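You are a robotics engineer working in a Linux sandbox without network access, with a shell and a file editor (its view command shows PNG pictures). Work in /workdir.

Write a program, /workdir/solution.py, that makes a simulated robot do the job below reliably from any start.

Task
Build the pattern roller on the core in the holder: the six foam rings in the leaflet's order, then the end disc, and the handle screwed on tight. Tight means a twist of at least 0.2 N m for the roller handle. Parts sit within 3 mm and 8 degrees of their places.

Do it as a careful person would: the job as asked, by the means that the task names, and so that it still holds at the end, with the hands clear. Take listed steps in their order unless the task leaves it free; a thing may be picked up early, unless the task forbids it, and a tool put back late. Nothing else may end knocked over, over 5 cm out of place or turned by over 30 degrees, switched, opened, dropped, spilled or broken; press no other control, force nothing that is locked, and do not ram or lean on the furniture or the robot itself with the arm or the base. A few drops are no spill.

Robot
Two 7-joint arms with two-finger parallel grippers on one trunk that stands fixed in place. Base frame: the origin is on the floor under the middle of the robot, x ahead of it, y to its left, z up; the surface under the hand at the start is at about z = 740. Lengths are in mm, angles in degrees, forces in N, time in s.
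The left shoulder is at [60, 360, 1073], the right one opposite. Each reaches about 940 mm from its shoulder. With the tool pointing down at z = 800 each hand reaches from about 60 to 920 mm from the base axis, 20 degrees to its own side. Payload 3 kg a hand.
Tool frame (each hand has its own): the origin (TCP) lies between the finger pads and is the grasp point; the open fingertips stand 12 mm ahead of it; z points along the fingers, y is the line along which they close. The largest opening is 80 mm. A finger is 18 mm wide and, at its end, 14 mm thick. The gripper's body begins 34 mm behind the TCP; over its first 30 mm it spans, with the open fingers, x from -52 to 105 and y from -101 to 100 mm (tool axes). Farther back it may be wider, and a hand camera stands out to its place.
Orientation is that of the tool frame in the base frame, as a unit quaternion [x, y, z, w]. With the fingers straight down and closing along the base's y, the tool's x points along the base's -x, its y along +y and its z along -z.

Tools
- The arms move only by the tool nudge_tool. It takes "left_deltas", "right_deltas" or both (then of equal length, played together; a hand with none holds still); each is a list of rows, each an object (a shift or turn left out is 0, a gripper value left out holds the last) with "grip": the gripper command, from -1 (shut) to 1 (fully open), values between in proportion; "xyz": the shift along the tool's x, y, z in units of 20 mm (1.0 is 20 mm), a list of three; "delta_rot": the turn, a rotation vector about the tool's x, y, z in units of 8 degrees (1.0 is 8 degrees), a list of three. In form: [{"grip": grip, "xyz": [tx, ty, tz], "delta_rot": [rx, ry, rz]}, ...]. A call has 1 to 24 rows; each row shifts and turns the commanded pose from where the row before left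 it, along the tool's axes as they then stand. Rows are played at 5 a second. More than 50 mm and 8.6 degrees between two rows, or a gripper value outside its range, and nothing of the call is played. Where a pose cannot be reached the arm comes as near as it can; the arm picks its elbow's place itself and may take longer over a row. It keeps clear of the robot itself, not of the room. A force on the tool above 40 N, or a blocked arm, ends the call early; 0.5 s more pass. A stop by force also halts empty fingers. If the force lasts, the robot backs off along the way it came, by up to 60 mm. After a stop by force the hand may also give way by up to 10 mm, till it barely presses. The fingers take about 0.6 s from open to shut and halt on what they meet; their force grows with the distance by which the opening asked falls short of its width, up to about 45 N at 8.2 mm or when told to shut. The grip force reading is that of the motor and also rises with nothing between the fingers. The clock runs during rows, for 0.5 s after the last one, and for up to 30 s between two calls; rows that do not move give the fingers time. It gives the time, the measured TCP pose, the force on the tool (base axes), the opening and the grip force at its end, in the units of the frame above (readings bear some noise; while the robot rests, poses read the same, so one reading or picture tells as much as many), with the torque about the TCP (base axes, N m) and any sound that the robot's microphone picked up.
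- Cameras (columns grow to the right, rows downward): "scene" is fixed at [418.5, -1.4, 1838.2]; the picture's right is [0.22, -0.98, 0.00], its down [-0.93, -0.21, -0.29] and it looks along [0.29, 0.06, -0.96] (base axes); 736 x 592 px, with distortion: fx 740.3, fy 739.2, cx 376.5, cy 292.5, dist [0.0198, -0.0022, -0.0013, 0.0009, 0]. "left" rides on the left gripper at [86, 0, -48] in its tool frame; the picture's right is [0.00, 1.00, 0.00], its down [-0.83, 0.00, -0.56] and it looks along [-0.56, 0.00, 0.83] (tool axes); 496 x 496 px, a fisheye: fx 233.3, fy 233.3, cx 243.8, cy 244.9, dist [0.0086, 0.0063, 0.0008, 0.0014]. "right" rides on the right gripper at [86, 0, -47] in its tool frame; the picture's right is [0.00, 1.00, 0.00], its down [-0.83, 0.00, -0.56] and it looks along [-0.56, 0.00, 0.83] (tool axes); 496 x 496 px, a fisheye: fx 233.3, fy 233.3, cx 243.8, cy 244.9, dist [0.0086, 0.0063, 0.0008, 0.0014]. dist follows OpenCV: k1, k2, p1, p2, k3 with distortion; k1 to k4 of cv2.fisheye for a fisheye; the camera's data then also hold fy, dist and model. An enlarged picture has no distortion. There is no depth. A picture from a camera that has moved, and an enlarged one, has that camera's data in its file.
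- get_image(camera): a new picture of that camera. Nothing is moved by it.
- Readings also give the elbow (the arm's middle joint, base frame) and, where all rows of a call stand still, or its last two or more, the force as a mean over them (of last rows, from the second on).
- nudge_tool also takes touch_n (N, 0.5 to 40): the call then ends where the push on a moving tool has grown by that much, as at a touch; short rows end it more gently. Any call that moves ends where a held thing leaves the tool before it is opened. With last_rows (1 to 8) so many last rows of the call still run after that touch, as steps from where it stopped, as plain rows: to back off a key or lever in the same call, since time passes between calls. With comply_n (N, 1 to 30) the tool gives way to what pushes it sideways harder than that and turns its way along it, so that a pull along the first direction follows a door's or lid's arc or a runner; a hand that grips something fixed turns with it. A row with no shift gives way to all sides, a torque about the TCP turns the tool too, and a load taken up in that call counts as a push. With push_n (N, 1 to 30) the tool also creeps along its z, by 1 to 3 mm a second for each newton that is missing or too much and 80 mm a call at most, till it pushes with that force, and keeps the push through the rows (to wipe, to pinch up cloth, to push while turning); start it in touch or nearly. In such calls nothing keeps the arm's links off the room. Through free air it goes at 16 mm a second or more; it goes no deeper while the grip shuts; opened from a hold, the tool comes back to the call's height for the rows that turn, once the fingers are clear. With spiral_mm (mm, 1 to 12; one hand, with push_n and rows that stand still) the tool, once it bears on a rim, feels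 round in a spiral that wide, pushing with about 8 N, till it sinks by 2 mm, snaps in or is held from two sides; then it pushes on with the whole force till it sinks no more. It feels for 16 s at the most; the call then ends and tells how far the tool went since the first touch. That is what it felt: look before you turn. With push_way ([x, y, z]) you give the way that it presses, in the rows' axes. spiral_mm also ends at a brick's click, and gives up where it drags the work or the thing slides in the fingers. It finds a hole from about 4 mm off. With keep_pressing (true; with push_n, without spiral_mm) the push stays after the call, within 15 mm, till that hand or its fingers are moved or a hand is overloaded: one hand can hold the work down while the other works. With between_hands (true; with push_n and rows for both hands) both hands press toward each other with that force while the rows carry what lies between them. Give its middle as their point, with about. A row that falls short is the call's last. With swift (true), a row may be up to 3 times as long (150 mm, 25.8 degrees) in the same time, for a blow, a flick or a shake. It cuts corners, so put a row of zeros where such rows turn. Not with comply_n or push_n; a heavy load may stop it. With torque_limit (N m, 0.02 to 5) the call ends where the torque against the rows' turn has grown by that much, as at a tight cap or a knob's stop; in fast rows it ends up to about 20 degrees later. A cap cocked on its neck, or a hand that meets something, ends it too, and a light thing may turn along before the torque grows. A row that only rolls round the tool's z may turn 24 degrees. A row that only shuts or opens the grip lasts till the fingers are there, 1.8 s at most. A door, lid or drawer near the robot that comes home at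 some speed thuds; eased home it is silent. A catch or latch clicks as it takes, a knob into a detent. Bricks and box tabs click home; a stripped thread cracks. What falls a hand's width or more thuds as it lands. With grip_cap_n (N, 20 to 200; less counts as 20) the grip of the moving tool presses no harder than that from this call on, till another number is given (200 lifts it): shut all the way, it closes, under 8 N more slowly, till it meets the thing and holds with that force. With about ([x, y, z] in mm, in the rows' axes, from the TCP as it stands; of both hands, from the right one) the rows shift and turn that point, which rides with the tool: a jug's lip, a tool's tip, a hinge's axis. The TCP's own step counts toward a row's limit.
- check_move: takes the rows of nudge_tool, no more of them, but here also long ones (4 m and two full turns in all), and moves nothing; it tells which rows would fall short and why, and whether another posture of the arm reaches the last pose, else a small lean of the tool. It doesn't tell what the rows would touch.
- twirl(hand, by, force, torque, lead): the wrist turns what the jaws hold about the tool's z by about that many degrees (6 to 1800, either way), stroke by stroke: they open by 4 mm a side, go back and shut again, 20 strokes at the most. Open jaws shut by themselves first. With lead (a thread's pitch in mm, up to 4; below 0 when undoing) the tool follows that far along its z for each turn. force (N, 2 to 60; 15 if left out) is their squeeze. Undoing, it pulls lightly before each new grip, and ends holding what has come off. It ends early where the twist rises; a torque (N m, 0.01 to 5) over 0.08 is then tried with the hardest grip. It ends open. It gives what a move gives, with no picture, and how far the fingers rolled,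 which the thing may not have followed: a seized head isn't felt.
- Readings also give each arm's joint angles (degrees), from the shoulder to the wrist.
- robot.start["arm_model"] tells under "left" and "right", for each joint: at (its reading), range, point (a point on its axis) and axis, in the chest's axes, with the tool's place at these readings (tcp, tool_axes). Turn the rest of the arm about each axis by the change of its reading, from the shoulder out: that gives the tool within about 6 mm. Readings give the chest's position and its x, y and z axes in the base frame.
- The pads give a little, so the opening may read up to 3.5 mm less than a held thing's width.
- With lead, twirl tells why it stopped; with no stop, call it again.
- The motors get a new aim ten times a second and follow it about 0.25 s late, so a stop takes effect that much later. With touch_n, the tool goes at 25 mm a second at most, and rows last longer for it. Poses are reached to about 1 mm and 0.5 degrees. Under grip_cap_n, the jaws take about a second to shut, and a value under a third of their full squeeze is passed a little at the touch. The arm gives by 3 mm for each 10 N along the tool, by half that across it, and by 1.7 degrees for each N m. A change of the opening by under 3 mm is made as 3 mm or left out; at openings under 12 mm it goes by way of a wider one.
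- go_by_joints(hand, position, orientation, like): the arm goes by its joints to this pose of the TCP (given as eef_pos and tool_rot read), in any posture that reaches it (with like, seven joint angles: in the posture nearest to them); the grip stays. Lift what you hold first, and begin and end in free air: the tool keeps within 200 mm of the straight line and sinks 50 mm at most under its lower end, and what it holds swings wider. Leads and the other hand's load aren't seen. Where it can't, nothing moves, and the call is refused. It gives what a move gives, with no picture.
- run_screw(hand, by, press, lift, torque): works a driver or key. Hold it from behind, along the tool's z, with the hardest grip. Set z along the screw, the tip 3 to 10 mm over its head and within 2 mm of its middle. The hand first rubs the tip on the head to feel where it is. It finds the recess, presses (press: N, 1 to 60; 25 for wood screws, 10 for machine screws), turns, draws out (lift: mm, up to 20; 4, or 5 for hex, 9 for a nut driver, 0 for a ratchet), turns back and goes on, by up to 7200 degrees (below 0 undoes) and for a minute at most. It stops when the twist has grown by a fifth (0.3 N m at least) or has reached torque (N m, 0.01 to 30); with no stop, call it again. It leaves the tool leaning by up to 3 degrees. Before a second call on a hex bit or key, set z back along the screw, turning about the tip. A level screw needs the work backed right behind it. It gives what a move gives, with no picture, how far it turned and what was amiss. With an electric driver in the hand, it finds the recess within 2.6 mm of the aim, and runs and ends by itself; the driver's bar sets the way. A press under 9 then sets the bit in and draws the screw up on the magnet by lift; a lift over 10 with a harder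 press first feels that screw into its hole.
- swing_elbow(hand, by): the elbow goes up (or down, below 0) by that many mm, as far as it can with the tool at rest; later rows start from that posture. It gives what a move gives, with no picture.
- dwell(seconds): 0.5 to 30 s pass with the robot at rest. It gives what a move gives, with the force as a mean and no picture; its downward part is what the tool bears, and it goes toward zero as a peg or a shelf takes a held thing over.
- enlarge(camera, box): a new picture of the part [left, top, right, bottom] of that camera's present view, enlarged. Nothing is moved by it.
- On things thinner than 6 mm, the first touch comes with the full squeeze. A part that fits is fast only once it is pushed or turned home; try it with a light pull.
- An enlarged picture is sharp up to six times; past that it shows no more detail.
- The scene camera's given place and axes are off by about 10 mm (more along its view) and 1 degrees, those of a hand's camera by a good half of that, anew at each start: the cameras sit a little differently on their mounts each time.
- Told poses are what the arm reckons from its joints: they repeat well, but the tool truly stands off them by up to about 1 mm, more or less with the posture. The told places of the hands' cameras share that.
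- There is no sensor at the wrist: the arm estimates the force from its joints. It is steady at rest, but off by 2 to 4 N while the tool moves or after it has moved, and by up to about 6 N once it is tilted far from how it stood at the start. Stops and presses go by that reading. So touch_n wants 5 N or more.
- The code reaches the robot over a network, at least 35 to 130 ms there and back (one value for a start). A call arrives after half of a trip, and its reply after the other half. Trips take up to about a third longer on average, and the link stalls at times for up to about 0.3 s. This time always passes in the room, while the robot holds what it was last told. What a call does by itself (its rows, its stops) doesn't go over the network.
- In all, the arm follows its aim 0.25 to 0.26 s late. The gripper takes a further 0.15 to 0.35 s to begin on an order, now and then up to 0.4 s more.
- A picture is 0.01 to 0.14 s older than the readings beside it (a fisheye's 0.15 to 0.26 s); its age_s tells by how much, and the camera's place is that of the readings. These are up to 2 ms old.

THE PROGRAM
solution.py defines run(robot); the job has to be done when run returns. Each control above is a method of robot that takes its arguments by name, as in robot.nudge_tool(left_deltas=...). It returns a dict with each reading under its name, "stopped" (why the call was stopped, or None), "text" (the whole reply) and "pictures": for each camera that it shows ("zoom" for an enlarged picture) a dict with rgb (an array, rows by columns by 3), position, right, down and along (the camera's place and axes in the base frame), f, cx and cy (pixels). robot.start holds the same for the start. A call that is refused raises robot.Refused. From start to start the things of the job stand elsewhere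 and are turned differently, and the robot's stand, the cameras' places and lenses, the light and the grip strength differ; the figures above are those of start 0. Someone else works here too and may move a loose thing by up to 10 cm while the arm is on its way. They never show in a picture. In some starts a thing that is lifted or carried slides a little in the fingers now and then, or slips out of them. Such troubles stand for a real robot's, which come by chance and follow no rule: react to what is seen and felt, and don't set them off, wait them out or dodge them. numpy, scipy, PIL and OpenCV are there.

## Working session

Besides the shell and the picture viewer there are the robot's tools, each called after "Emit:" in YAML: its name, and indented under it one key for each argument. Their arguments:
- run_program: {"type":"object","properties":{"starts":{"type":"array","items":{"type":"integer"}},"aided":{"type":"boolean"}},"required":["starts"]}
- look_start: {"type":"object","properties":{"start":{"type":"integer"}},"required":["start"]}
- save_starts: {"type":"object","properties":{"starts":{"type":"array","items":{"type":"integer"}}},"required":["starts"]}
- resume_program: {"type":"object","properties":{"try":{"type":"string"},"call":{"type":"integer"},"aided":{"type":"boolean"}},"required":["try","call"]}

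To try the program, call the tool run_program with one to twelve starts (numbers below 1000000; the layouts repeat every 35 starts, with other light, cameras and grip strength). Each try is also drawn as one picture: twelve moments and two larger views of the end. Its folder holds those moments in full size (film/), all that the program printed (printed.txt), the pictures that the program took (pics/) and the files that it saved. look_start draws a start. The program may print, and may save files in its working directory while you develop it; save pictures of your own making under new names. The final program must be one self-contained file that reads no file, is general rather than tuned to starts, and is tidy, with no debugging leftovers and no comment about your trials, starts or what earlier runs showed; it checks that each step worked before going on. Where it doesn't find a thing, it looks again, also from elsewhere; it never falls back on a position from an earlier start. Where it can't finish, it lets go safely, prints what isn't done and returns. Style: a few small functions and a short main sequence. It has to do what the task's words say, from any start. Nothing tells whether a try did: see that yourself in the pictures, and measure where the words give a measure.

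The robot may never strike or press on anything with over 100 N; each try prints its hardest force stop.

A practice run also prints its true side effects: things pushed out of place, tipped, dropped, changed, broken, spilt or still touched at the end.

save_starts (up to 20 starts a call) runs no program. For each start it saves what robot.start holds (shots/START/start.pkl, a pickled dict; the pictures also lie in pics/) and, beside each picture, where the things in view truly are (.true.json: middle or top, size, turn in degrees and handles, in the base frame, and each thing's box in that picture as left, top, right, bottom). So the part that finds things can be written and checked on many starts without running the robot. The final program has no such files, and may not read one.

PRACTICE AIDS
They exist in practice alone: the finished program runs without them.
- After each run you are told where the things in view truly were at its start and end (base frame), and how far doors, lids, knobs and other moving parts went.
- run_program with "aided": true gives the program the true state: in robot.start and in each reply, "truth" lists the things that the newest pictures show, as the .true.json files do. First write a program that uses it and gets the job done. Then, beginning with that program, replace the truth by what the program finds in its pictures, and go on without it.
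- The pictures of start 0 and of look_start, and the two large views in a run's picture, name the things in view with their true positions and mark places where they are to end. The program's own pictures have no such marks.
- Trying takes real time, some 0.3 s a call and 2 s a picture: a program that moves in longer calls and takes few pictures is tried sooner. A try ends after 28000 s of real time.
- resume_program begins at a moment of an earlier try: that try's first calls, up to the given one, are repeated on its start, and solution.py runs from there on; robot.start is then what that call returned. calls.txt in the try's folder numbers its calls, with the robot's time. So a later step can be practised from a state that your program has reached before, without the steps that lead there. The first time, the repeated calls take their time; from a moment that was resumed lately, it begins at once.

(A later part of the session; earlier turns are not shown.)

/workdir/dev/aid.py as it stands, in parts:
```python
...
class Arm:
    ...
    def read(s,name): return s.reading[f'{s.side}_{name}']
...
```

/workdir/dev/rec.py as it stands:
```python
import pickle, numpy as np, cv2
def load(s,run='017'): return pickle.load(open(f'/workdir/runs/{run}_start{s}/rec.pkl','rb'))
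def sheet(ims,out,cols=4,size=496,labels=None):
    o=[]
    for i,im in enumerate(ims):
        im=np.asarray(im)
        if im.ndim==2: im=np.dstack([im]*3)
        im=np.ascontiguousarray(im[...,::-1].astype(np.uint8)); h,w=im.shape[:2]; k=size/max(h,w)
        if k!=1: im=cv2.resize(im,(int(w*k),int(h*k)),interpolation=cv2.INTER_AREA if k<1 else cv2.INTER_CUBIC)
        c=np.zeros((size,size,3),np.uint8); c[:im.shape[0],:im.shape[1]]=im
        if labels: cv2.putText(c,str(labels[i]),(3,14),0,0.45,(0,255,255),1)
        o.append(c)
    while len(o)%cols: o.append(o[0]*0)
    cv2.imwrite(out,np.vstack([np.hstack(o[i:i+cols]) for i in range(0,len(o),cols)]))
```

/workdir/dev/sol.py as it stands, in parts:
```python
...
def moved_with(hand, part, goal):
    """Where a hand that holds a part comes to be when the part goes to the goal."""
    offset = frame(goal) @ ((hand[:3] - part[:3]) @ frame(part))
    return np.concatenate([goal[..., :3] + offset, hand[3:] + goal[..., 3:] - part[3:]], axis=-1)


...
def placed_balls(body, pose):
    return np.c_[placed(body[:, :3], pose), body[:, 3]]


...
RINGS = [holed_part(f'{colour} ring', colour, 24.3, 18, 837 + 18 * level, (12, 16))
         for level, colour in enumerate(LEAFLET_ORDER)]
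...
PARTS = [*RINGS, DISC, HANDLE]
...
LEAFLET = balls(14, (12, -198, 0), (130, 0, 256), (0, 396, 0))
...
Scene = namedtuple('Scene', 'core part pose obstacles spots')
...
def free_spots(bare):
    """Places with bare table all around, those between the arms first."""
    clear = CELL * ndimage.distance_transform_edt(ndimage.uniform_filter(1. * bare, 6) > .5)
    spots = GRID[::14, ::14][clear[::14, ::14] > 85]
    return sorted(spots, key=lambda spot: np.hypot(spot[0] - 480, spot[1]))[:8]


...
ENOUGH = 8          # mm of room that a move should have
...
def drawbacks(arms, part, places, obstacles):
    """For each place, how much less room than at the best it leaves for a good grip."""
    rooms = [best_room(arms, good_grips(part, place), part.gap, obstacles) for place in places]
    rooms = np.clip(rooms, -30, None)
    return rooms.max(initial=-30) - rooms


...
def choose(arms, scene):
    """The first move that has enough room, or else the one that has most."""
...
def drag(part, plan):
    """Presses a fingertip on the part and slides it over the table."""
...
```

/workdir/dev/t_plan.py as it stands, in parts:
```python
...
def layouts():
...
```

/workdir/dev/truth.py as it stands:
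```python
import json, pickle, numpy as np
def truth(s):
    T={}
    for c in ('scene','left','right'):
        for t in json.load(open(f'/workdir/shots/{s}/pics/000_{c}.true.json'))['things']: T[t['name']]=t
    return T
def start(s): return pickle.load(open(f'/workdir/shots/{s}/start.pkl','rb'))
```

```bash
cd /workdir; sed -n 420,860p dev/sol.py
```

```text
def stand_back(arms, lookout=0):
    for arm in arms:
        arm.go_to_lookout(lookout)


def nearest_arm(arms, pose):
    return min(arms, key=lambda arm: np.linalg.norm(pose[:3] - SHOULDER[arm.side]))


def best_fit(fits):
    return max(fits, key=lambda found: found[1], default=(None, 0))


def find_core(arms):
    for lookout in range(len(LOOKOUTS)):
        stand_back(arms, lookout)
        guess = core_guess([arm.look() for arm in arms])
        arm = nearest_arm(arms, guess)
        picture = arm.look(guess, 90)
        core, support = best_fit(fit(picture, PLATE, guess + yaw * TURN, (8, 8, 0, 25, 0, 0))
                                 for yaw in (-60, 0, 60))
        stand_back(arms)
        if support > .45 and (core := measure_core(arm, core)) is not None:
            return core
    raise Stuck('the core was not found')


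def measure_core(arm, core):
    """Looks at the core from four sides, so that what the camera has wrong cancels out."""
    shifts, heading = [], bearing(core[:3] - SHOULDER[arm.side])
    for twist in np.array([90, 0, -90, -180]) * np.sign(SHOULDER[arm.side][1]):
        if arm.travel(np.r_[core[:2], 1020, heading + twist, 0, 0]):
            picture, across = arm.look(core[:3] + 150 * UP, 70), frame(arm.pose)[:, 1]
            plate, support = fit(picture, PLATE, core, (7, 7, 0, 3, 0, 0))
            shaft, _ = best_fit([(plate, .35), *(fit(picture, SHAFT, plate, (far, far, 0, 0, 0, 0))
                                                 for far in (1.5, 4))])
            if support > .45:
                shifts.append(np.r_[2 * across * (across @ (shaft - core)[:3]), (plate - core)[3:]])
    arm.go_to_lookout()
    return at_height(core + np.mean(shifts, axis=0), TABLE) if len(shifts) == 4 else None


def right_way_round(picture, pose):
    """Turns a lying handle's pose round if the end that faces the camera shows it to be wrong."""
    toward = unit(picture['position'] - pose[:3]) @ frame(pose)[:, 2]
    if abs(toward) < .3:
        return pose
    circles = np.array([prism(12, radius, 35 * np.sign(toward)) for radius in (1.5, 8)])
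    middle, around = np.median(sample(picture, logged(picture), placed(circles, pose)).mean(-1), 1)
    shows_hole = around - middle > .15
    return pose + 180 * TURN if shows_hole == (toward > 0) else pose


def identify(picture, part, near):
    """The pose of the part that fits best to what shows near the given pose, and how well.

    A part that has fallen may be on its side, or raised on something; then its rim alone is fitted.
    """
    def attempt(shape, height, turn, pitch, spread):
        ray = unit(picture['position'] - near[:3])
        middle = near[:3] + ray * (TABLE + height - near[2]) / ray[2]
        return fit(picture, shape, np.r_[middle, near[3] + turn, pitch, 0], (8, 8, *spread))

    upright = attempt(part.shape, part.height / 2, 0, 0, (0, 25, 0, 0))
    if upright[1] > .7:
        return upright
    lying = best_fit(attempt(part.shape[:1], part.width / 2 - 1, turn, -90, (0, 20, 0, 0))
                     for turn in (0, -60, 60))
    if part is HANDLE:
        return best_fit([upright, (right_way_round(picture, lying[0]), lying[1])])
    raised, support = attempt(part.shape[:1], part.height / 2 + 9, 0, 0, (5, 0, 12, 12))
    raised = np.r_[raised[:2], max(raised[2], TABLE + part.height / 2 + 3), 0, 0, 0]
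    return best_fit([upright, (lying[0], .8 * lying[1]), (raised, .8 * support)])


def free_spots(bare):
    """Places with bare table all around, those between the arms first."""
    clear = CELL * ndimage.distance_transform_edt(ndimage.uniform_filter(1. * bare, 6) > .5)
    spots = GRID[::14, ::14][clear[::14, ::14] > 85]
    return sorted(spots, key=lambda spot: np.hypot(spot[0] - 480, spot[1]))[:8]


def seated(picture, core, part):
    """Whether the part's colour shows in its place on the core, on both sides of the shaft."""
    place = np.r_[core[:2], part.seat + part.grip, bearing(picture['position'] - core[:3]), 0, 0]
    aside = part.width / 2 - np.arange(8, 11)
    patch = box([.37 * part.width], [*aside, *-aside], range(-2, 3))
    return colour_maps(picture, placed(patch, place)[None])[part.colour].mean() > .6


def locate(part, sightings):
    """The part's pose, if one of the blobs of its colour is the part; near views count more."""
    fits = []
    for arm, colour, point in sightings:
        if colour == part.colour:
            pose, support = identify(arm.look(point, 70), part, np.r_[point, 0, 0, 0])
            if support > .62:
                fits.append((pose, support - np.linalg.norm(point - arm.pose[:3]) / 2000))
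    return best_fit(fits)[0]


def survey(arms, core, in_place):
    """Notes which parts are in place, and finds the next one. Gives None if there is none left."""
    bare, others = False, []
    for lookout in range(len(LOOKOUTS)):
        stand_back(arms, lookout)
        sightings = []
        if lookout == 0:
            in_place.clear()
        for arm in arms:
            picture, stack = arm.look(), arm.look(at_height(core, 920), 110)
            in_place.update(part.name for part in PARTS if seated(stack, core, part))
            sightings += [(arm, *blob) for blob in blobs(picture, core)]
            bare = bare | colour_maps(picture, GRID)['teal']
        others += sightings
        part = next((part for part in PARTS if part.name not in in_place), HANDLE)
        if (pose := locate(part, sightings)) is not None:
            stand_back(arms)
            loose = [[*point[:2], TABLE + 3, 34 if colour == 'wood' else 28]
                     for _, colour, point in others
                     if colour != part.colour or np.linalg.norm(point[:2] - pose[:2]) > 45]
            obstacles = np.vstack([placed_balls(LEAFLET, leaflet_pose(bare)), *loose])
            return Scene(core, part, pose, obstacles, free_spots(bare))
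        if len(in_place) == len(PARTS):
            return None
    raise Stuck(f'the {part.name} was not found')


# ---------------------------------------------------------------- planning

Plan = namedtuple('Plan', 'room action gap arm pick put')
LEANS = (0, -10, 10, -20, 20, -28, 30, 40, 48)
ENOUGH = 8          # mm of room that a move should have


def clearance(boxes, origins, axes, obstacles):
    """For each placing of the rounded boxes, their distance from the obstacles and the table."""
    middles, halves, radii = boxes[:, :3], boxes[:, 3:6], boxes[:, 6]
    local = np.float32((obstacles[:, :3] - origins[:, None]) @ axes).transpose(2, 0, 1).copy()
    beside = np.inf
    for middle, half, radius in zip(middles.tolist(), halves.tolist(), radii):
        squares = sum(np.maximum(abs(x - at) - size, 0) ** 2 for x, at, size in zip(local, middle, half))
        beside = np.minimum(beside, (np.sqrt(squares) - obstacles[:, 3]).min(1, initial=np.inf) - radius)
    lowest = origins[:, 2] + (axes[:, 2] @ middles.T - abs(axes[:, 2]) @ halves.T - radii).min(1)
    return np.where(lowest > TABLE + 1, beside, -np.inf)


def room(arm, poses, gap, obstacles):
    """How many mm the arm has to spare at each pose, as to its reach and to things in the way."""
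    mirror = np.array([1, np.sign(SHOULDER[arm.side][1]), 1])
    reach, _, wrist, wrist_axes, forearm_axes = posture(arm.side, poses)
    from_other_hand = np.linalg.norm(poses[:, :2] - arm.lookout()[:2] * [1, -1], axis=1) - 260
    rooms = np.minimum(ENOUGH + reach, from_other_hand).clip(max=22)
    able = (reach > 0) & (from_other_hand > 0)
    if able.any():
        near = obstacles[cdist(obstacles[:, :2], poses[able, :2]).min(1) < 330]
        fingers = np.array([(0, side * (gap / 2 + 7), 11, 9, 7, 21, 0) for side in (-1, 1)])
        for boxes, origins, axes in ((np.vstack([HAND, fingers]), poses[:, :3], frame(poses)),
                                     (WRIST, wrist, wrist_axes), (FOREARM, wrist, forearm_axes)):
            spare = clearance(boxes, origins[able], axes[able] * mirror, near)
            rooms[able] = np.minimum(rooms[able], spare)
    return np.where(able, rooms, -np.inf)


def best_room(arms, poses, gap, obstacles):
    return max(room(arm, poses, gap, obstacles).max() for arm in arms)


def hands_at(point, yaws, leans, rolls=(0,)):
    """Hand poses whose pads are at the point, or as much higher as keeps them off the table."""
    hands = np.array([(*point, *angles) for angles in box(yaws, leans, rolls)])
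    axes = frame(hands)
    hands[:, 2] = np.maximum(hands[:, 2], TABLE + 1 + 9 * (abs(axes[:, 2, 0]) + axes[:, 2, 2]))
    hands[:, :3] += 3 * axes[..., 2]
    return hands


def any_grips(part, pose, askew):
    """Hand poses that take the part well enough to move it elsewhere on the table."""
    if not pose[4]:
        return hands_at(pose[:3] + part.grip * UP, np.arange(0, 360, 10) + askew, LEANS)
    yaws = pose[3] + np.array([askew, -askew, 180 + askew, 180 - askew])
    return np.vstack([hands_at(pose[:3] + along * frame(pose)[:, 2], yaws, LEANS)
                      for along in (-part.grip, 0, part.grip)])


def good_grips(part, pose):
    """Hand poses from which the part can go on the core, or a lying handle be stood up."""
    if pose[4]:
        return hands_at(pose[:3] + part.grip * frame(pose)[:, 2], [pose[3]], (-20, -28))
    leans = [0] if part is HANDLE else LEANS
    return hands_at(pose[:3] + part.grip * UP, range(0, 360, 10), leans)


def touches(pose):
    """Hand poses with the tip of one wide open finger on the middle of the part's top."""
    top = pose[:3] + (pose[2] - TABLE + 8) * UP
    hands = hands_at(top, range(0, 360, 4), range(-36, 53, 4), (-10, -5, 0, 5, 10))
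    to_finger = np.c_[44 * frame(hands)[..., 1], 0 * hands[:, 3:]]
    return np.vstack([hands + to_finger, hands - to_finger])


def drawbacks(arms, part, places, obstacles):
    """For each place, how much less room than at the best it leaves for a good grip."""
    rooms = [best_room(arms, good_grips(part, place), part.gap, obstacles) for place in places]
    rooms = np.clip(rooms, -30, None)
    return rooms.max(initial=-30) - rooms


def places_to_slide_to(arms, part, pose, obstacles):
    """Places on the roomiest way to where the part can be gripped, and what is then still to go."""
    def leeway(place):
        return min(cdist([place[:3]], obstacles[:, :3])[0] - obstacles[:, 3]) - part.width / 2

    shifts = box(*[range(-140, 141, 20)] * 2, [0])
    places, lengths, here = pose + np.c_[shifts, 0 * shifts], cdist(shifts, shifts), len(shifts) // 2
    hands = touches(pose)[::13] - pose
    rooms = [best_room(arms, hands + place, 80, obstacles) if leeway(place) > 5 else -40
             for place in places]
    toil = np.where(lengths < 30, lengths * np.clip(ENOUGH - np.array(rooms), 1, 99), 0)
    ends = np.flatnonzero(drawbacks(arms, part, places, obstacles) < ENOUGH)
    to_go = 2 * np.sqrt(dijkstra(toil, indices=ends, min_only=True))
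    useful = [index for index in np.flatnonzero(to_go < max(to_go[here], 1))
              if 0 < lengths[here, index] < 85 and min(leeway(pose) - 1, 5)
              < min(map(leeway, steps_between(pose, places[index], 15)))]
    return places[useful], to_go[useful] - to_go[useful].min(initial=np.inf)


def worth(arm, picks, rooms):
    """Room counts most, then a grip not yet tried, an upright hand, and little to turn."""
    as_it_stands = np.linalg.norm(change(arm.pose, picks)[..., 3:], axis=-1) < 6
    tries = np.sum(apart(arm.tried, picks[..., None, :]) < 25, axis=-1)
    return (np.where(rooms < ENOUGH, 8 * (rooms - ENOUGH) - 25, rooms) + 6 * as_it_stands
            - 10 * tries - .15 * abs(picks[..., 4]) - .02 * abs(change(0, picks)[..., 3]))


def best_plan(arms, action, gap, pose, picks, at_pick, ways, at_put, costs=0):
    """The best of the picks, with the best of the ways that the part may go."""
    options = []
    for arm in arms if len(ways) else ():
        rooms = np.concatenate([room(arm, picks[first:first + 2000], gap, at_pick)
                                for first in range(0, len(picks), 2000)])
        values = worth(arm, picks, rooms) - RANDOM.random(len(picks))
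        options += zip(values, itertools.repeat(arm), picks)
    best, best_value = Plan(-np.inf, *[None] * 5), -np.inf
    for value, arm, pick in sorted(options, key=lambda option: -option[0])[:300]:
        if value <= best_value + 3:
            break
        way_up = np.linspace(pick, at_height(pick, 940), 5)
        hands = moved_with(pick, pose, np.vstack(ways))
        rooms = room(arm, hands, gap, at_put).reshape(len(ways), -1).min(1)
        rooms = np.minimum(rooms, room(arm, way_up, gap, at_pick).min())
        puts = hands.reshape(len(ways), -1, 6)[:, -1]
        values = worth(arm, pick, rooms) - .01 * abs(change(0, puts)[:, 3]) - costs
        if values[index := values.argmax()] > best_value:
            best, best_value = Plan(rooms[index], action, gap, arm, pick, puts[index]), values[index]
    return best


def ways_down(goals):
    return [(goal + HOVER, goal) for goal in goals]


def moves(arms, scene):
    """Plans for the part's next move, the most useful first."""
    def on_table(height, pitch):
        return [np.r_[spot[:2], height, yaw, pitch, 0]
                for spot in scene.spots for yaw in range(0, 360, 30)]

    core, part, pose = scene[:3]
    picks, around = good_grips(part, pose), np.vstack([scene.obstacles, core_body(core, part)])
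    if pose[4]:
        ways = ways_down(on_table(TABLE + HANDLE.height / 2, 0))
        yield best_plan(arms, move_over, part.gap, pose, picks, around, ways, around)
    elif pose[2] < TABLE + part.height / 2 + 2:
        ways = ways_down(at_height(core, part.release) + yaw * TURN for yaw in range(0, 360, 90))
        yield best_plan(arms, put_on_core, part.gap, pose, picks, around, ways, scene.obstacles)
    goals = on_table(pose[2], pose[4])
    costs = drawbacks(arms, part, goals, around) if pose[4] else 0
    for askew in (0, 25):
        picks, ways = any_grips(part, pose, askew), ways_down(goals)
        yield best_plan(arms, move_over, part.gap, pose, picks, around, ways, around, costs)
    if part is not HANDLE:
        goals, costs = places_to_slide_to(arms, part, pose, around)
        ways = [np.linspace(pose, goal, 5)[1:] for goal in goals]
        yield best_plan(arms, drag, 80, pose, touches(pose), around, ways, around, costs)


def choose(arms, scene):
    """The first move that has enough room, or else the one that has most."""
    best = Plan(-15, *[None] * 5)
    for plan in moves(arms, scene):
        if plan.room >= ENOUGH:
            return plan
        best = max(best, plan, key=lambda plan: plan.room)
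    if best.action is None:
        raise Stuck(f'the {scene.part.name} cannot be reached')
    return best


# ---------------------------------------------------------------- handling

def approach(arms, scene):
    """Goes over the part and plans anew from a close look. Gives the plan and whether it holds."""
    plan = choose(arms, scene)
    for _ in range(3):
        arm = plan.arm
        if not arm.travel(plan.pick + HOVER):
            break
        pose, support = identify(arm.look(scene.pose, 70), scene.part, scene.pose)
        if support < .58:
            break
        scene = scene._replace(pose=pose)
        plan = choose(arms, scene)
        if plan.arm is not arm:
            arm.go_to_lookout()
        elif apart(arm.pose, plan.pick + HOVER) < 25:
            return plan, True
    return plan, False


def take(part, plan):
    """Lowers the hand around the part, and tells whether it then holds it."""
    if not plan.arm.feel(plan.pick + HOVER, plan.pick):
        return False
    plan.arm.jaws(0)
    return plan.arm.holds(part)


def set_down(arm, part, *poses):
    """Lowers the part on to the table, at the first of the hand poses that the arm gets to."""
    pose = next((pose for pose in poses if arm.holds(part) and arm.travel(pose + HOVER)), poses[-1])
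    if arm.holds(part):
        arm.feel(at_height(arm.pose, pose[2] - 2))


def search_pattern(part):
    """Small shifts and twists, the smallest first."""
    steps = box(range(-3, 4), range(-3, 4), [0] if part is HANDLE else range(-2, 3))
    order = np.argsort(np.linalg.norm(steps * [1, 1, .9], axis=1))
    return [np.r_[2.1 * x, 2.1 * y, 0, 5 * twist, 0, 0] for x, y, twist in steps[order[:45]]]


def gauge(arm, put):
    """Touches the handle's rim on the stud, to learn the hand's height with the stud in its hole."""
    drop, across = STUD_TOP + HANDLE.height / 2 - HANDLE.release, frame(put)[:, 1]
    inward = across * np.sign(across @ (SHOULDER[arm.side] - put[:3]))
    arm.probe(put + np.r_[9 * inward + (drop + 14) * UP, 0, 0, 0], 24)
    return arm.pose[2] - drop


def thread_on(arm, part, put):
    """Feels for the way on to the core, and tells whether the part has gone on."""
    home, offsets = gauge(arm, put) if part is HANDLE else put[2], search_pattern(part)
    for offset, slack in zip(offsets, np.linspace(*part.slack, len(offsets))):
        start = at_height(put + offset, arm.pose[2] + 5)
        arm.probe(start, start[2] - home + 6)
        if not arm.holds(part):
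            break
        if arm.pose[2] < home + slack:
            return True
    return False


def put_on_core(part, plan):
    """Puts the part on the core, or back on the table if it will not go on."""
    arm = plan.arm
    if take(part, plan) and not (arm.travel(plan.put + HOVER) and thread_on(arm, part, plan.put)):
        set_down(arm, part, plan.pick)


def move_over(part, plan):
    """Carries the part to another place on the table."""
    if take(part, plan):
        set_down(plan.arm, part, plan.put, plan.pick)


def drag(part, plan):
    """Presses a fingertip on the part and slides it over the table."""
    arm = plan.arm
    arm.feel(plan.pick + HOVER, plan.pick - 10 * RISE)
    if abs(arm.pose[2] - plan.pick[2]) < 7:
        pressing = arm.pose - 3 * RISE
        arm.feel(pressing, at_height(plan.put, pressing[2]), force=25)


def assemble(arms, core, in_place):
    """Looks, and makes the next part's next move, until all are seen in their places."""
    for _ in range(ROUNDS):
        scene = survey(arms, core, in_place)
        if scene is None:
            return
        plan, ready = approach(arms, scene)
        plan.arm.tried = np.vstack([plan.arm.tried, plan.pick])
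        if ready:
            plan.arm.jaws(plan.gap)
            plan.action(scene.part, plan)
            plan.arm.jaws(plan.gap)
    raise Stuck(f'the {scene.part.name} would not go on')


def screw_tight(arms, core):
    """Turns the handle down its thread, until a fresh grip finds that it turns no further."""
    stand_back(arms)
    arm, turned = nearest_arm(arms, core), 0
    arm.jaws(HANDLE.gap)
    if any(arm.travel(np.r_[core[:2], HANDLE.seat + 28, 0, 0, 0]) for _ in range(3)):
        for _ in range(8):
            arm.feel(np.r_[core[:2], arm.pose[2:4], 0, 0])
            reply = arm.robot.twirl(hand=arm.side, by=1800, force=20, torque=TIGHT, lead=1.25)
            arm.note(reply)
            turned += reply['fingers rolled']
            hard = any(words in (arm.stopped or '') for words in ('rose to the torque', 'too hard'))
            if hard and reply['fingers rolled'] < 200 and turned > 1080:
                return
    raise Stuck('the handle does not get tight')


def run(robot):
    arms, in_place = [Arm(robot, side) for side in SHOULDER], set()
    try:
        for arm in arms:
            arm.calibrate()
        core = find_core(arms)
        for arm in arms:
            arm.aim_camera(core)
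        assemble(arms, core, in_place)
        screw_tight(arms, core)
        stand_back(arms)
    except Stuck as trouble:
        steps = [f'putting on the {part.name}' for part in PARTS if part.name not in in_place]
        print(f'Stopped because {trouble}. Not done: {", ".join([*steps, "tightening the handle"])}.')
        for arm in arms:
            arm.move(arm.high_over(arm.pose))
```

```bash
cd /workdir; cat dev/t_plan.py; echo ------; cat tmp/t4.py; echo ------; cat dev/h_log.py; echo -----; cat dev/brief.sh dev/build.sh; cat dev/quiet.txt
```

```text
import sys,time,os; sys.path.insert(0,'dev')
from rec import *
from truth import *
from sol import *
from t_survey import calibrate, NAME
class R: pass
def layouts():
    if os.path.exists('tmp/layouts.pkl'): return pickle.load(open('tmp/layouts.pkl','rb'))
    out=[]
    for s in range(35):
        st=start(s); T=truth(s); get=lambda n:([t for k,t in T.items() if n in k]+[None])[0]
        pics=[calibrate(st['pictures'][c],np.array(st[c+'_eef_pos']),Rotation.from_quat(st[c+'_tool_rot']).as_matrix())[0] for c in ('left','right')]
        bare=np.any([colour_maps(p,GRID)['teal'] for p in pics],0)
        core=np.r_[get('core')['centre'][:2],740,0,0,0] if get('core') else np.array([660.,0,740,0,0,0])
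        P=[np.r_[get(n)['centre'],get(n)['yaw'],0,0] for n in [*NAME.values(),'disc']]
        h=get('handle'); P.append(np.r_[h['centre'],(h['yaw']+360)%360-180,-90,0])
        out.append((core,leaflet_pose(bare),bare,P))
    pickle.dump(out,open('tmp/layouts.pkl','wb')); return out
r=R(); r.start=start(0); arms=[Arm(r,s) for s in SHOULDER]
PARTS=[*RINGS,DISC,HANDLE]
def sim(core,L,bare,P,k,pose):
    part=PARTS[k]; o=[]
    for rnd in range(12):
        ob=np.vstack([placed_balls(LEAFLET,L)]+[[*p[:2],743,34 if j>5 else 28] for j,p in enumerate(P) if j>k])
        b=bare.copy()
        for p in P[:k]: b|=np.linalg.norm(GRID[...,:2]-p[:2],axis=-1)<45
        try: plan=choose(arms,Scene(core,part,pose,ob,free_spots(b)))
        except Stuck: return o+['STUCK'],-99
        o.append((plan.arm.side[0],round(plan.room),int(plan.pick[3]),int(plan.pick[4]),'>',int(plan.put[3]),int(plan.put[4]),plan.action.__name__[:4]))
        if plan.action is put_on_core: return o,min(a[1] for a in o)
        new=moved_with(pose,plan.pick,plan.put)
        if plan.action is drag: o[-1]+=((new-pose)[:2].round(),)
        pose=new; pose[3]=(pose[3]+180)%360-180; pose[4:]=pose[4:].round()
    return o+['LOOP'],-99
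if __name__=='__main__':
    t0=time.time()
    for s,(core,L,bare,P) in enumerate(layouts()):
        if sys.argv[1:] and str(s) not in sys.argv[1:]: continue
        for k in range(8):
            t=time.time(); o,m=sim(core,L,bare,P,k,P[k])
            if m<10 or len(o)>1+(k==7) or time.time()-t>8: print(s,PARTS[k].name,'core',core[:2],'at',P[k][[0,1,3]],*[' '.join(map(str,a)) if isinstance(a,tuple) else a for a in o],'%.0fs'%(time.time()-t),sep=' | ',flush=True)
    print(time.time()-t0)
    import resource; print(resource.getrusage(0).ru_maxrss/1e3,'MB')
------
import sys; sys.path.insert(0,'dev')
from t_plan import *
core,L,bare,P=layouts()[25]; rng=np.random.default_rng(1)
for i in range(4):
    p=P[5]+np.r_[rng.normal(0,4,2),0,0,0,0]; l=L+np.r_[rng.normal(0,4,2),0,0,0,0]
    print(*[' '.join(map(str,a)) if isinstance(a,tuple) else a for a in sim(core,l,bare,P,5,p)[0]],sep=' | ')
------

# ---- logging harness
import builtins, pickle, time, traceback
np.set_printoptions(suppress=True,precision=1,linewidth=200)
TRUE={}; CLOCK=[0]; SAVED=[]; VERB=1
NAMES={'red':'dotted','orange':'barred','yellow':'starred','green':'chequered','blue':'speckled','purple':'diamond','end':'disc','handle':'handle','core':'core'}
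def tru(name):
    for k,t in TRUE.items():
        if NAMES[name.split()[0]] in k: return t
def err(name,pose):
    t=tru(name)
    if t is None: return '?'
    m=90 if name!='handle' else 360 if pose[4] else 60
    return np.r_[pose[:3]-t['centre'],(pose[3]+180*bool(pose[4])-t['yaw']+m/2)%m-m/2]
LOG=open('log.txt','w')
def log(*a): builtins.print('%4.0f'%CLOCK[0],*a,file=LOG,flush=True)
REPLIES=[]
def swivel(side,reply):
    S=SHOULDER[side]; E=np.array(reply[side+'_elbow']); R=Rotation.from_quat(reply[side+'_tool_rot']).as_matrix()
    W=np.array(reply[side+'_eef_pos'])-207*R[:,2]; line=unit(W-S); up=unit(UP-line*line[2]); lat=np.cross(up,line)*np.sign(S[1])
    return np.degrees(np.arctan2((E-S)@lat,(E-S)@up))
class Spy:
    def __init__(s,r):
        s.r=r; s.start=r.start; s.Refused=r.Refused; s.see(r.start)
    def see(s,reply):
        for t in reply.get('truth') or []: TRUE[t['name']]=t
        CLOCK[0]=reply.get('clock',CLOCK[0])
    def __getattr__(s,n):
        def f(**k):
            try: reply=getattr(s.r,n)(**k)
            except s.Refused as e: log('   REFUSED',n,k,e); raise
            s.see(reply)
            if 'sound' in reply['text']: log('   SOUND',[l for l in reply['text'].split('\n') if 'sound' in l])
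            for side in SHOULDER:
                if side+'_elbow' in reply and (k.get('hand')==side or side+'_deltas' in k):
                    sw=swivel(side,reply); REPLIES.append((CLOCK[0],n,side,{a:b for a,b in k.items() if 'deltas' not in a},len(k.get(side+'_deltas',[])),sw,{a:b for a,b in reply.items() if a.startswith(side) or a in('text','stopped')}))
                    if 'leant' in reply['text']: log('   LEANT',[l for l in reply['text'].split('\n') if 'leant' in l])
            if reply.get('stopped') and not (k.get('touch_n')==10 and 'as was asked' in reply['stopped']) or n=='twirl':
                side=k.get('hand') or ('left' if 'left_deltas' in k else 'right')
                log('   ',n,side,{a:b for a,b in k.items() if 'deltas' not in a and a not in('hand','push_way')},'->',(reply['stopped'] or '').replace('the force on the tool changed by as much as was asked','TOUCH').split('; the commanded')[0].split('hand): ')[-1][:100],np.array(reply[side+'_eef_pos']),'F',np.array(reply[side+'_contact_force']),reply.get('fingers rolled',''))
            return reply
        return f
def wrap(name,after):
    f=globals()[name]
    def g(*a,**k):
        r=f(*a,**k); after(r,*a,**k); return r
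    globals()[name]=g
LAST=[]
def _fit(r,picture,shape,pose,spread): LAST.append((r,picture,shape,pose,spread,__import__('sys')._getframe(2).f_code.co_name,dict(TRUE),CLOCK[0]))
wrap('fit',_fit)
wrap('find_core',lambda r,arms:log('core',r,'err',err('core',r)[[0,1,3]] if tru('core') else '?','supports',[round(float(l[0][1]),2) for l in LAST],'cam',[a.camera_shift for a in arms]))
def _id(r,picture,part,near):
    close=__import__('sys')._getframe(2).f_code.co_name=='approach'; e=err(part.name,r[0]); odd=part is not HANDLE and (r[0][4] or r[0][2]>TABLE+part.height/2+1)
    if close or r[1]>.5: log('  ODD' if odd and r[1]>.55 else '  identify','close' if close else 'far',part.name,r[0][:5],'sup %.2f'%r[1],'err',e)
wrap('identify',_id)
def _seated(r,picture,core,part):
    t=tru(part.name)
    if t and r!=(abs(t['centre'][2]-part.seat)<6): log('  seated WRONG',part.name,r,'true z',t['centre'][2],'from',picture['position'])
wrap('seated',_seated)
wrap('survey',lambda r,arms,core,in_place:log('DONE %d'%len(in_place),r and r.part.name))
def fmt(p): return None if p is None else '%s %s room %.0f pick %s put %s'%(p.arm.side[0],p.action.__name__,p.room,change(0,p.pick).round().astype(int).tolist(),change(0,p.put).round().astype(int).tolist())
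wrap('choose',lambda r,arms,scene:log('  plan',fmt(r)))
wrap('approach',lambda r,arms,scene:r[1] or log('  approach FAILED',scene.part.name))
def _rw(r,picture,pose):
    if pose[4]:
        toward=unit(picture['position']-pose[:3])@frame(pose)[:,2]
        circles=np.array([prism(12,radius,35*np.sign(toward)) for radius in (1.5,8)])
        m,a=np.median(sample(picture,logged(picture),placed(circles,pose)).mean(-1),1)
        log('  identify end: toward %.2f contrast %.2f dist %.0f'%(toward,a-m,np.linalg.norm(picture['position']-pose[:3])),'before',err('handle',pose)[3].round() if tru('handle') else '?','after',err('handle',r)[3].round() if tru('handle') else '?')
wrap('right_way_round',_rw)
PROBES=[]
_probe=Arm.probe
def probe(self,start,depth):
    r=_probe(self,start,depth); PROBES.append(self.pose[2]); return r
Arm.probe=probe
_thread=thread_on
def thread_on(arm,part,put):
    PROBES.clear(); arm.robot.get_image(camera='left' if arm.side=='right' else 'right'); t,c=tru(part.name),tru('core')
    off=t and c and np.r_[np.array(t['centre'])-change(put,arm.pose)[:3]-[*c['centre'][:2],part.release],(t['yaw']-change(put,arm.pose)[3]-c['yaw']+45)%90-45,t['tilt']]
    r=_thread(arm,part,put); home=PROBES.pop(0)-6 if part is HANDLE else put[2]
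    log('  thread_on',r,part.name,arm.side[0],'lean %.0f'%put[4],'true off',off,'gauge %.1f'%(home-put[2]),'probes',(np.array(PROBES)-home)[:14],len(PROBES),'gap',arm.gap)
    return r
wrap('take',lambda r,part,plan:r or log('  take FAILED',change(plan.pick,plan.arm.pose),'gap',plan.arm.gap))
wrap('set_down',lambda r,arm,part,*poses:log('  set_down',change(poses[0],arm.pose),'gap',arm.gap))
_drag=drag
def drag(part,plan):
    t0=tru(part.name); _drag(part,plan); plan.arm.robot.get_image(camera=plan.arm.side); log('  dragged',change(plan.put,plan.arm.pose),'wanted',(plan.put-plan.pick)[:2],'moved',np.subtract(tru(part.name)['centre'],t0['centre']) if t0 else '?')
wrap('screw_tight',lambda r,arms,core:log('TIGHT'))
_run=run
def run(robot):
    t=time.time()
    try: _run(Spy(robot))
    except Exception: log(traceback.format_exc()); builtins.print(traceback.format_exc()[-300:])
    pickle.dump(REPLIES,open('replies.pkl','wb')); log('swivel range',*[(s,np.round([f([r[5] for r in REPLIES if r[2]==s]) for f in (min,max)])) for s in SHOULDER])
    pickle.dump([l for l in LAST if l[5] not in('identify',)],open('fits.pkl','wb'))
    log('real %.0f s'%(time.time()-t))
-----
#!/bin/bash
# brief.sh run...: the unusual lines of a log
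for r in "$@"; do f=/workdir/runs/$r/log.txt; echo "== $r: $(grep -c 'DONE' $f) rounds; probes $(grep thread_on $f | sed 's/.*\] \([0-9]*\) gap.*/\1/' | tr '\n' ' '); twirls $(grep twirl $f | awk '{printf int($NF)" "}'); $(grep -c dragged $f) drags; $(grep -c REFUSED $f) refused; core $(grep -o 'err \[[^]]*\] supp' $f | sed 's/  */ /g; s/ supp//'); $(tail -1 $f)"
grep -v "REFUSED go_by\|identify\|plan . [a-z_]* room \([4-9]\|1[0-9]\|2[0-9]\) \|DONE\|real\|swivel\|TIGHT\|thread_on True\|twirl\| core \[\|dragged\|TOUCH \[ *[0-9.]* *[-0-9.]* *7[0-9][0-9]\|set_down \[[-0-9. ]\{0,36\}\] gap 2[5-9]\|set_down.* gap \(0.0\|42.[0-9]\)" $f | sed 's/  */ /g; s/{.position.*} //' | cut -c1-170 | head -${N:-16}; done
#!/bin/bash
# build.sh [harness ...]: solution.py = dev/sol.py + harnesses
cd /workdir; cat dev/sol.py "$@" > solution.py; python3 -c "import ast;ast.parse(open('solution.py').read())"
```

```bash
cd /workdir; python3 - <<'E'
s=open('dev/sol.py').read()
s=s.replace("ends = np.flatnonzero(drawbacks(arms, part, places, obstacles) < ENOUGH)","ends = np.flatnonzero(drawbacks(arms, part, places, obstacles) < 12)")
open('dev/sol.py','w').write(s)
E
timeout 550 python3 dev/t_plan.py 0 5 6 8 11 12 15 16 21 22 25 26 29 2>&1 | cut -c1-420
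```

```text
0 | purple ring | core | [710.  50.] | at | [853.  46.  41.] | l 10 68 36 > 68 36 drag [ 0. 80.] | l 10 130 40 > 89 40 put_ | 6s
0 | handle | core | [710.  50.] | at | [625.  51.  60.] | r 9 60 -20 > 0 70 move | l 22 0 0 > 0 0 put_ | 0s
5 | orange ring | core | [660. 100.] | at | [747. 139. 173.] | l 22 4 16 > 4 16 drag [-40.  60.] | l 20 280 0 > 377 0 put_ | 9s
5 | handle | core | [660. 100.] | at | [830. 178. 111.] | l 7 86 10 > 125 10 move | r 22 150 -20 > 0 70 move | l 18 0 0 > 0 0 put_ | 0s
6 | end disc | core | [710. 150.] | at | [818.  90. -98.] | l 17 212 44 > 212 44 drag [-40. -60.] | l 22 50 -20 > 418 -20 put_ | 5s
6 | handle | core | [710. 150.] | at | [768. 244. -40.] | l 17 -65 -20 > 125 -20 move | l 22 150 -20 > 0 70 move | l 21 0 0 > 0 0 put_ | 0s
8 | yellow ring | core | [710.  50.] | at | [827.  78. 101.] | l 16 348 -20 > 348 -20 drag [20. 60.] | l 10 0 -20 > -11 -20 put_ | 6s
8 | handle | core | [710.  50.] | at | [791. 170. 133.] | l 18 313 -10 > 390 -10 move | r 22 -150 -20 > 0 70 move | l 22 0 0 > 0 0 put_ | 0s
11 | orange ring | core | [710. -50.] | at | [814. -17. -63.] | l 11 196 12 > 196 12 drag [-20.  40.] | l 16 200 10 > 263 10 put_ | 10s
12 | green ring | core | [710. 100.] | at | [796.  81. -92.] | r 10 356 -12 > 356 -12 drag [  0. -80.] | r 22 80 -28 > 352 -28 put_ | 9s
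12 | handle | core | [710. 100.] | at | [ 680.  182. -180.] | l 15 -25 0 > 365 0 move | l 22 -150 -20 > 0 70 move | l 18 0 0 > 0 0 put_ | 0s
15 | purple ring | core | [710.  50.] | at | [800.  96.  87.] | l 22 8 8 > 8 8 drag [-60.  60.] | l 22 290 0 > 383 0 put_ | 11s
15 | handle | core | [710.  50.] | at | [662. 203.  94.] | l 21 274 0 > 330 0 move | l 22 150 -20 > 0 70 move | l 21 0 0 > 0 0 put_ | 0s
16 | green ring | core | [ 660. -100.] | at | [727. -51. -92.] | l 20 4 4 > 4 4 drag [ 0. 20.] | l 14 0 0 > 362 0 put_ | 19s
16 | handle | core | [ 660. -100.] | at | [576.  83. -74.] | r 19 106 0 > 360 0 move | r 22 -180 -20 > 0 70 move | r 20 0 0 > 0 0 put_ | 0s
21 | blue ring | core | [660. 150.] | at | [ 739.  131. -117.] | l 16 36 24 > 36 24 drag [20. 40.] | l 12 50 30 > 347 30 put_ | 12s
22 | end disc | core | [660. 200.] | at | [ 893.  142. -107.] | l 3 240 52 > 240 52 drag [-60. -60.] | l 21 220 40 > 327 40 put_ | 8s
25 | purple ring | core | [710. 150.] | at | [895. 145. -30.] | l -3 88 28 > 88 28 drag [-20.  20.] | l -3 84 20 > 84 20 drag [-60.  20.] | l 7 76 16 > 76 16 drag [ 20. -20.] | l 5 64 16 > 64 16 drag [  0. -20.] | l 5 56 20 > 56 20 drag [  0. -20.] | l 8 232 52 > 232 52 drag [-60. -60.] | l 13 270 10 > 390 10 put_ | 58s
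26 | orange ring | core | [710.  50.] | at | [867. -19. -73.] | r 13 12 -32 > 12 -32 drag [-20. -20.] | r 10 30 -20 > 373 -20 put_ | 7s
29 | purple ring | core | [760.  50.] | at | [840.  13.   1.] | r 8 340 -8 > 340 -8 drag [-20. -80.] | r 22 60 -20 > 329 -20 put_ | 7s
29 | handle | core | [760.  50.] | at | [ 837.  211. -169.] | l 20 11 0 > 390 0 move | l 22 -150 -20 > 0 70 move | l 17 0 0 > 0 0 put_ | 0s
171.44219994544983
189.988 MB
```

```bash
cd /workdir; cp dev/sol.py dev/sol_v6.py; dev/build.sh dev/h_log.py
```

```text
(no output)
```

Emit:
run_program:
  starts: [2,21,25,8]
  aided: true

```text
start 2: the program ran to its end; ended at 666 s after 341 calls; force stops 0; side effects: none; picture: runs/040_start2/film.png
truly, at the start (base frame, mm): dotted foam ring middle [631.0, -75.0, 749.0], turned -167.0 degrees; barred foam ring middle [795.0, -4.0, 749.0], turned 28.0 degrees; starred foam ring middle [768.0, 172.0, 749.0], turned -76.0 degrees; chequered foam ring middle [562.0, 38.0, 749.0], turned -78.0 degrees; speckled foam ring middle [568.0, 333.0, 749.0], turned -87.0 degrees; diamond foam ring middle [756.0, -278.0, 749.0], turned -78.0 degrees; end disc middle [629.0, 193.0, 745.0], turned 1.0 degrees; roller handle middle [781.0, 261.0, 753.0], turned -149.0 degrees; roller core middle [660.0, 50.0, 852.0], turned -90.0 degrees
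truly, at the end (base frame, mm): dotted foam ring middle [660.0, 50.0, 837.0], turned 179.0 degrees; barred foam ring middle [660.0, 50.0, 855.0], turned -91.0 degrees; starred foam ring middle [660.0, 50.0, 873.0], turned -91.0 degrees; chequered foam ring middle [660.0, 50.0, 891.0], turned -91.0 degrees; speckled foam ring middle [660.0, 50.0, 909.0], turned -91.0 degrees; diamond foam ring middle [660.0, 50.0, 927.0], turned -91.0 degrees; end disc middle [660.0, 50.0, 941.0], turned -2.0 degrees; roller handle middle [660.0, 50.0, 981.0], turned -72.0 degrees

start 21: the program ran to its end; ended at 758 s after 381 calls; force stops 0; side effects: none; picture: runs/040_start21/film.png
truly, at the start (base frame, mm): dotted foam ring middle [664.0, -17.0, 749.0], turned 11.0 degrees; barred foam ring middle [762.0, 324.0, 749.0], turned 65.0 degrees; starred foam ring middle [543.0, 178.0, 749.0], turned -88.0 degrees; chequered foam ring middle [517.0, 383.0, 749.0], turned -176.0 degrees; speckled foam ring middle [739.0, 131.0, 749.0], turned -117.0 degrees; diamond foam ring middle [751.0, 16.0, 749.0], turned -134.0 degrees; end disc middle [791.0, -149.0, 745.0], turned 57.0 degrees; roller handle middle [667.0, 273.0, 753.0], turned 11.0 degrees; roller core middle [660.0, 150.0, 852.0], turned -90.0 degrees
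truly, at the end (base frame, mm): dotted foam ring middle [660.0, 150.0, 837.0], turned 1.0 degrees; barred foam ring middle [660.0, 150.0, 855.0], turned 89.0 degrees; starred foam ring middle [660.0, 150.0, 873.0], turned -91.0 degrees; chequered foam ring middle [660.0, 150.0, 891.0], turned 179.0 degrees; speckled foam ring middle [660.0, 150.0, 909.0], turned -1.0 degrees; diamond foam ring middle [660.0, 150.0, 927.0], turned -91.0 degrees; end disc middle [660.0, 150.0, 941.0], turned 89.0 degrees; roller handle middle [660.0, 150.0, 981.0], turned -33.0 degrees

start 25: the program ran to its end; ended at 992 s after 466 calls; force stops 0; side effects: none; picture: runs/040_start25/film.png
truly, at the start (base frame, mm): dotted foam ring middle [673.0, -96.0, 749.0], turned 163.0 degrees; barred foam ring middle [725.0, 548.0, 749.0], turned -26.0 degrees; starred foam ring middle [545.0, 102.0, 749.0], turned 6.0 degrees; chequered foam ring middle [623.0, 482.0, 749.0], turned 108.0 degrees; speckled foam ring middle [732.0, 328.0, 749.0], turned -173.0 degrees; diamond foam ring middle [895.0, 145.0, 749.0], turned -30.0 degrees; end disc middle [602.0, 194.0, 745.0], turned -30.0 degrees; roller handle middle [509.0, 360.0, 753.0], turned 54.0 degrees; roller core middle [710.0, 150.0, 852.0], turned -90.0 degrees
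truly, at the end (base frame, mm): dotted foam ring middle [710.0, 150.0, 837.0], turned 180.0 degrees; barred foam ring middle [710.0, 150.0, 855.0], turned -90.0 degrees; starred foam ring middle [710.0, 150.0, 873.0], turned 0.0 degrees; chequered foam ring middle [710.0, 150.0, 891.0], turned 89.0 degrees; speckled foam ring middle [710.0, 150.0, 909.0], turned 179.0 degrees; diamond foam ring middle [710.0, 150.0, 927.0], turned -91.0 degrees; end disc middle [710.0, 150.0, 941.0], turned -1.0 degrees; roller handle middle [710.0, 150.0, 981.0], turned -32.0 degrees

start 8: the program ran to its end; ended at 791 s after 384 calls; force stops 0; side effects: none; picture: runs/040_start8/film.png
truly, at the start (base frame, mm): dotted foam ring middle [650.0, -254.0, 749.0], turned -47.0 degrees; barred foam ring middle [763.0, -169.0, 749.0], turned 25.0 degrees; starred foam ring middle [827.0, 78.0, 749.0], turned 101.0 degrees; chequered foam ring middle [565.0, 32.0, 749.0], turned -153.0 degrees; speckled foam ring middle [746.0, 292.0, 749.0], turned 110.0 degrees; diamond foam ring middle [621.0, -154.0, 749.0], turned 177.0 degrees; end disc middle [804.0, -65.0, 745.0], turned -29.0 degrees; roller handle middle [791.0, 170.0, 753.0], turned -47.0 degrees; roller core middle [710.0, 50.0, 852.0], turned -90.0 degrees
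truly, at the end (base frame, mm): dotted foam ring middle [710.0, 49.0, 837.0], turned -89.0 degrees; barred foam ring middle [710.0, 49.0, 855.0], turned 1.0 degrees; starred foam ring middle [710.0, 49.0, 873.0], turned 91.0 degrees; chequered foam ring middle [710.0, 50.0, 891.0], turned -179.0 degrees; speckled foam ring middle [710.0, 50.0, 909.0], turned 91.0 degrees; diamond foam ring middle [710.0, 50.0, 927.0], turned -179.0 degrees; end disc middle [710.0, 50.0, 941.0], turned -90.0 degrees; roller handle middle [710.0, 50.0, 981.0], turned -30.0 degrees
```

```bash
cd /workdir; N=24 dev/brief.sh 040_start2 040_start21 040_start25 040_start8
```

```text
== 040_start2: 10 rounds; probes 1 1 1 1 1 1 4 5 ; twirls 1140 312 2 ; 0 drags; 0 refused; core err [ 0.3 -0.2 -0.4];  666 real 447 s
== 040_start21: 12 rounds; probes 1 1 1 1 1 1 1 1 ; twirls 1140 345 2 ; 1 drags; 1 refused; core err [0.2 0. 0. ];  758 real 498 s
 424 ODD far end disc [613.7 159.9 816.7 0. 0. ] sup 0.62 err [-177.3 308.9 71.7 33. ]
 451 nudge_tool right {} -> the held thing left the tool [ 789.4 -148.6 1080.9] F [-0.6 -0.3 0.2] 
 451 set_down [ -1.6 0. 326.5 -0.1 0.2 0. ] gap 35.6
 608 seated WRONG handle False true z 986.0 from [ 377. -462.7 1176. ]
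== 040_start25: 15 rounds; probes 1 1 1 1 1 1 1 5 ; twirls 1120 365 2 ; 4 drags; 0 refused; core err [-1.6 -0.1 -0.3];  992 real 675 s
 108 plan l move_over room 2 pick [725, 548, 755, 65, 20, 0] put [487, -10, 755, 2, 20, 0]
 138 plan l move_over room 2 pick [725, 550, 755, 65, 20, 0] put [487, -10, 755, 2, 20, 0]
 177 set_down [ 2.2 -0.4 -0.2 -0.2 -0.2 -0.2] gap 52.1
 392 plan l drag room -8 pick [848, 150, 765, 84, 24, -5] put [808, 170, 765, 84, 24, -5]
 418 plan l drag room -7 pick [850, 151, 765, 84, 24, -5] put [810, 171, 765, 84, 24, -5]
 432 LEANT ['the left forearm leant on something, up to 45 N']
 432 nudge_tool left {'touch_n': 25} -> the arm was blocked (forearm on something outside) [825.9 171.6 763.4] F [ 0. -0.9 1.7] 
 433 LEANT ['the left forearm leant on something, up to 19 N']
 436 LEANT ['the left forearm leant on something, up to 16 N']
 468 plan l drag room -1 pick [783, 197, 776, 80, 8, 10] put [763, 217, 776, 80, 8, 10]
 646 ODD far end disc [513.2 367. 755. 0. 0. ] sup 0.60 err [-88.8 173. 10. 30. ]
 843 seated WRONG handle False true z 986.0 from [ 375. -460.1 1176.4]
== 040_start8: 12 rounds; probes 1 1 1 1 1 1 1 2 ; twirls 1130 371 42 ; 1 drags; 0 refused; core err [0.3 1.6 0.2];  790 real 513 s
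```

```bash
cd /workdir
cat > tmp/t9.py <<'E'
import sys; sys.path.insert(0,'dev')
import sol
from t_plan import *
cb=sol.core_body
for s,k in ((25,5),(22,6),(0,5),(29,5)):
  core,L,bare,P=layouts()[s]
  sol.core_body=lambda core,part: cb(core,RINGS[0])
  part=PARTS[k]; pose=P[k]; o=[]
  for rnd in range(8):
    ob=np.vstack([placed_balls(LEAFLET,L)]+[[*p[:2],743,34 if j>5 else 28] for j,p in enumerate(P) if j!=k])
    plan=choose(arms,Scene(core,part,pose,ob,free_spots(bare)))
    o.append((plan.arm.side[0],round(plan.room),int(plan.pick[3]),int(plan.pick[4]),plan.action.__name__[:4]))
    if plan.action is not drag: break
    new=moved_with(pose,plan.pick,plan.put); o[-1]+=((new-pose)[:2].round(),); pose=new; pose[3:]=0
  print(s,L.round(),o)
E
python3 tmp/t9.py; grep -n "plan\|dragged\|LEANT" runs/040_start25/log.txt | sed -n 12,40p | cut -c1-200
```

```text
25 [826. 454. 740. 354.   0.   0.] [('l', -3, 88, 28, 'drag', array([-20.,  20.])), ('l', -3, 84, 20, 'drag', array([-60.,  20.])), ('l', 11, 76, 20, 'drag', array([-20.,   0.])), ('l', 12, 0, -16, 'drag', array([-20.,  60.])), ('l', 15, 20, -10, 'put_')]
22 [886. 418. 740.   0.   0.   0.] [('l', -2, 216, 36, 'drag', array([-20., -60.])), ('l', 10, 200, 40, 'put_')]
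0 [910. 306. 740.   0.   0.   0.] [('r', 13, 184, 36, 'drag', array([ 20., -60.])), ('r', 10, 210, 40, 'put_')]
29 [966. 338. 740.   0.   0.   0.] [('r', 12, 348, -16, 'drag', array([ 20., -80.])), ('r', 15, 20, -28, 'put_')]
42: 360   plan l put_on_core room 22 pick [732, 328, 753, 0, 0, 0] put [708, 150, 931, -7, 0, 0]
47: 392   plan l drag room -8 pick [848, 150, 765, 84, 24, -5] put [808, 170, 765, 84, 24, -5]
49: 418   plan l drag room -7 pick [850, 151, 765, 84, 24, -5] put [810, 171, 765, 84, 24, -5]
51: 432    LEANT ['the left forearm leant on something, up to 45 N']
53: 432   dragged [16.1  0.8 -1.8  0.4  0.2 -0.8] wanted [-40.  20.] moved [-69.  42.   0.]
54: 433    LEANT ['the left forearm leant on something, up to 19 N']
55: 436    LEANT ['the left forearm leant on something, up to 16 N']
59: 441   plan l drag room 8 pick [784, 202, 776, 72, 12, 10] put [784, 182, 776, 72, 12, 10]
61: 468   plan l drag room -1 pick [783, 197, 776, 80, 8, 10] put [763, 217, 776, 80, 8, 10]
63: 483   dragged [-1.  -0.   2.7 -0.1  0.1 -0.5] wanted [-20.  20.] moved [-16.  18.   0.]
67: 492   plan l drag room 9 pick [793, 247, 765, 20, -16, -5] put [773, 247, 765, 20, -16, -5]
69: 518   plan l drag room 9 pick [796, 248, 765, 20, -20, -5] put [776, 248, 765, 20, -20, -5]
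71: 534   dragged [ 0.1  0.5  2.9  0.2 -0.  -0.3] wanted [-20.   0.] moved [-19.   1.   0.]
75: 542   plan l drag room 15 pick [770, 247, 765, 24, -12, -5] put [750, 287, 765, 24, -12, -5]
77: 569   plan l drag room 14 pick [772, 248, 765, 24, -12, -5] put [732, 308, 765, 24, -12, -5]
79: 587   dragged [-0.1 -0.2  0.3 -0.2  0.  -0. ] wanted [-40.  60.] moved [-40.  56.   0.]
82: 594   plan l put_on_core room 19 pick [745, 264, 754, 30, -10, 0] put [708, 150, 932, -28, -10, 0]
84: 612   plan l put_on_core room 20 pick [747, 266, 754, 30, -10, 0] put [708, 150, 932, -29, -10, 0]
90: 646   plan l put_on_core room 18 pick [600, 195, 753, 0, 0, 0] put [708, 150, 949, 31, 0, 0]
92: 664   plan l put_on_core room 18 pick [603, 194, 753, 0, 0, 0] put [708, 150, 949, 30, 0, 0]
99: 697   plan l move_over room 22 pick [522, 378, 756, 54, 20, 0] put [418, -30, 756, -120, 20, 0]
101: 716   plan l put_on_core room 13 pick [496, 343, 800, 0, 0, 0] put [708, 150, 1011, 35, 0, 0]
104: 730   plan l move_over room 22 pick [523, 378, 756, -127, -20, 0] put [489, -10, 798, 0, 70, 0]
107: 747   plan l move_over room 22 pick [520, 376, 756, -126, -20, 0] put [489, -10, 798, 0, 70, 0]
112: 784   plan l put_on_core room 21 pick [486, -9, 800, 0, 0, 0] put [708, 150, 1011, 0, 0, 0]
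114: 800   plan l put_on_core room 21 pick [488, -10, 800, 0, 0, 0] put [708, 150, 1011, -1, 0, 0]
```

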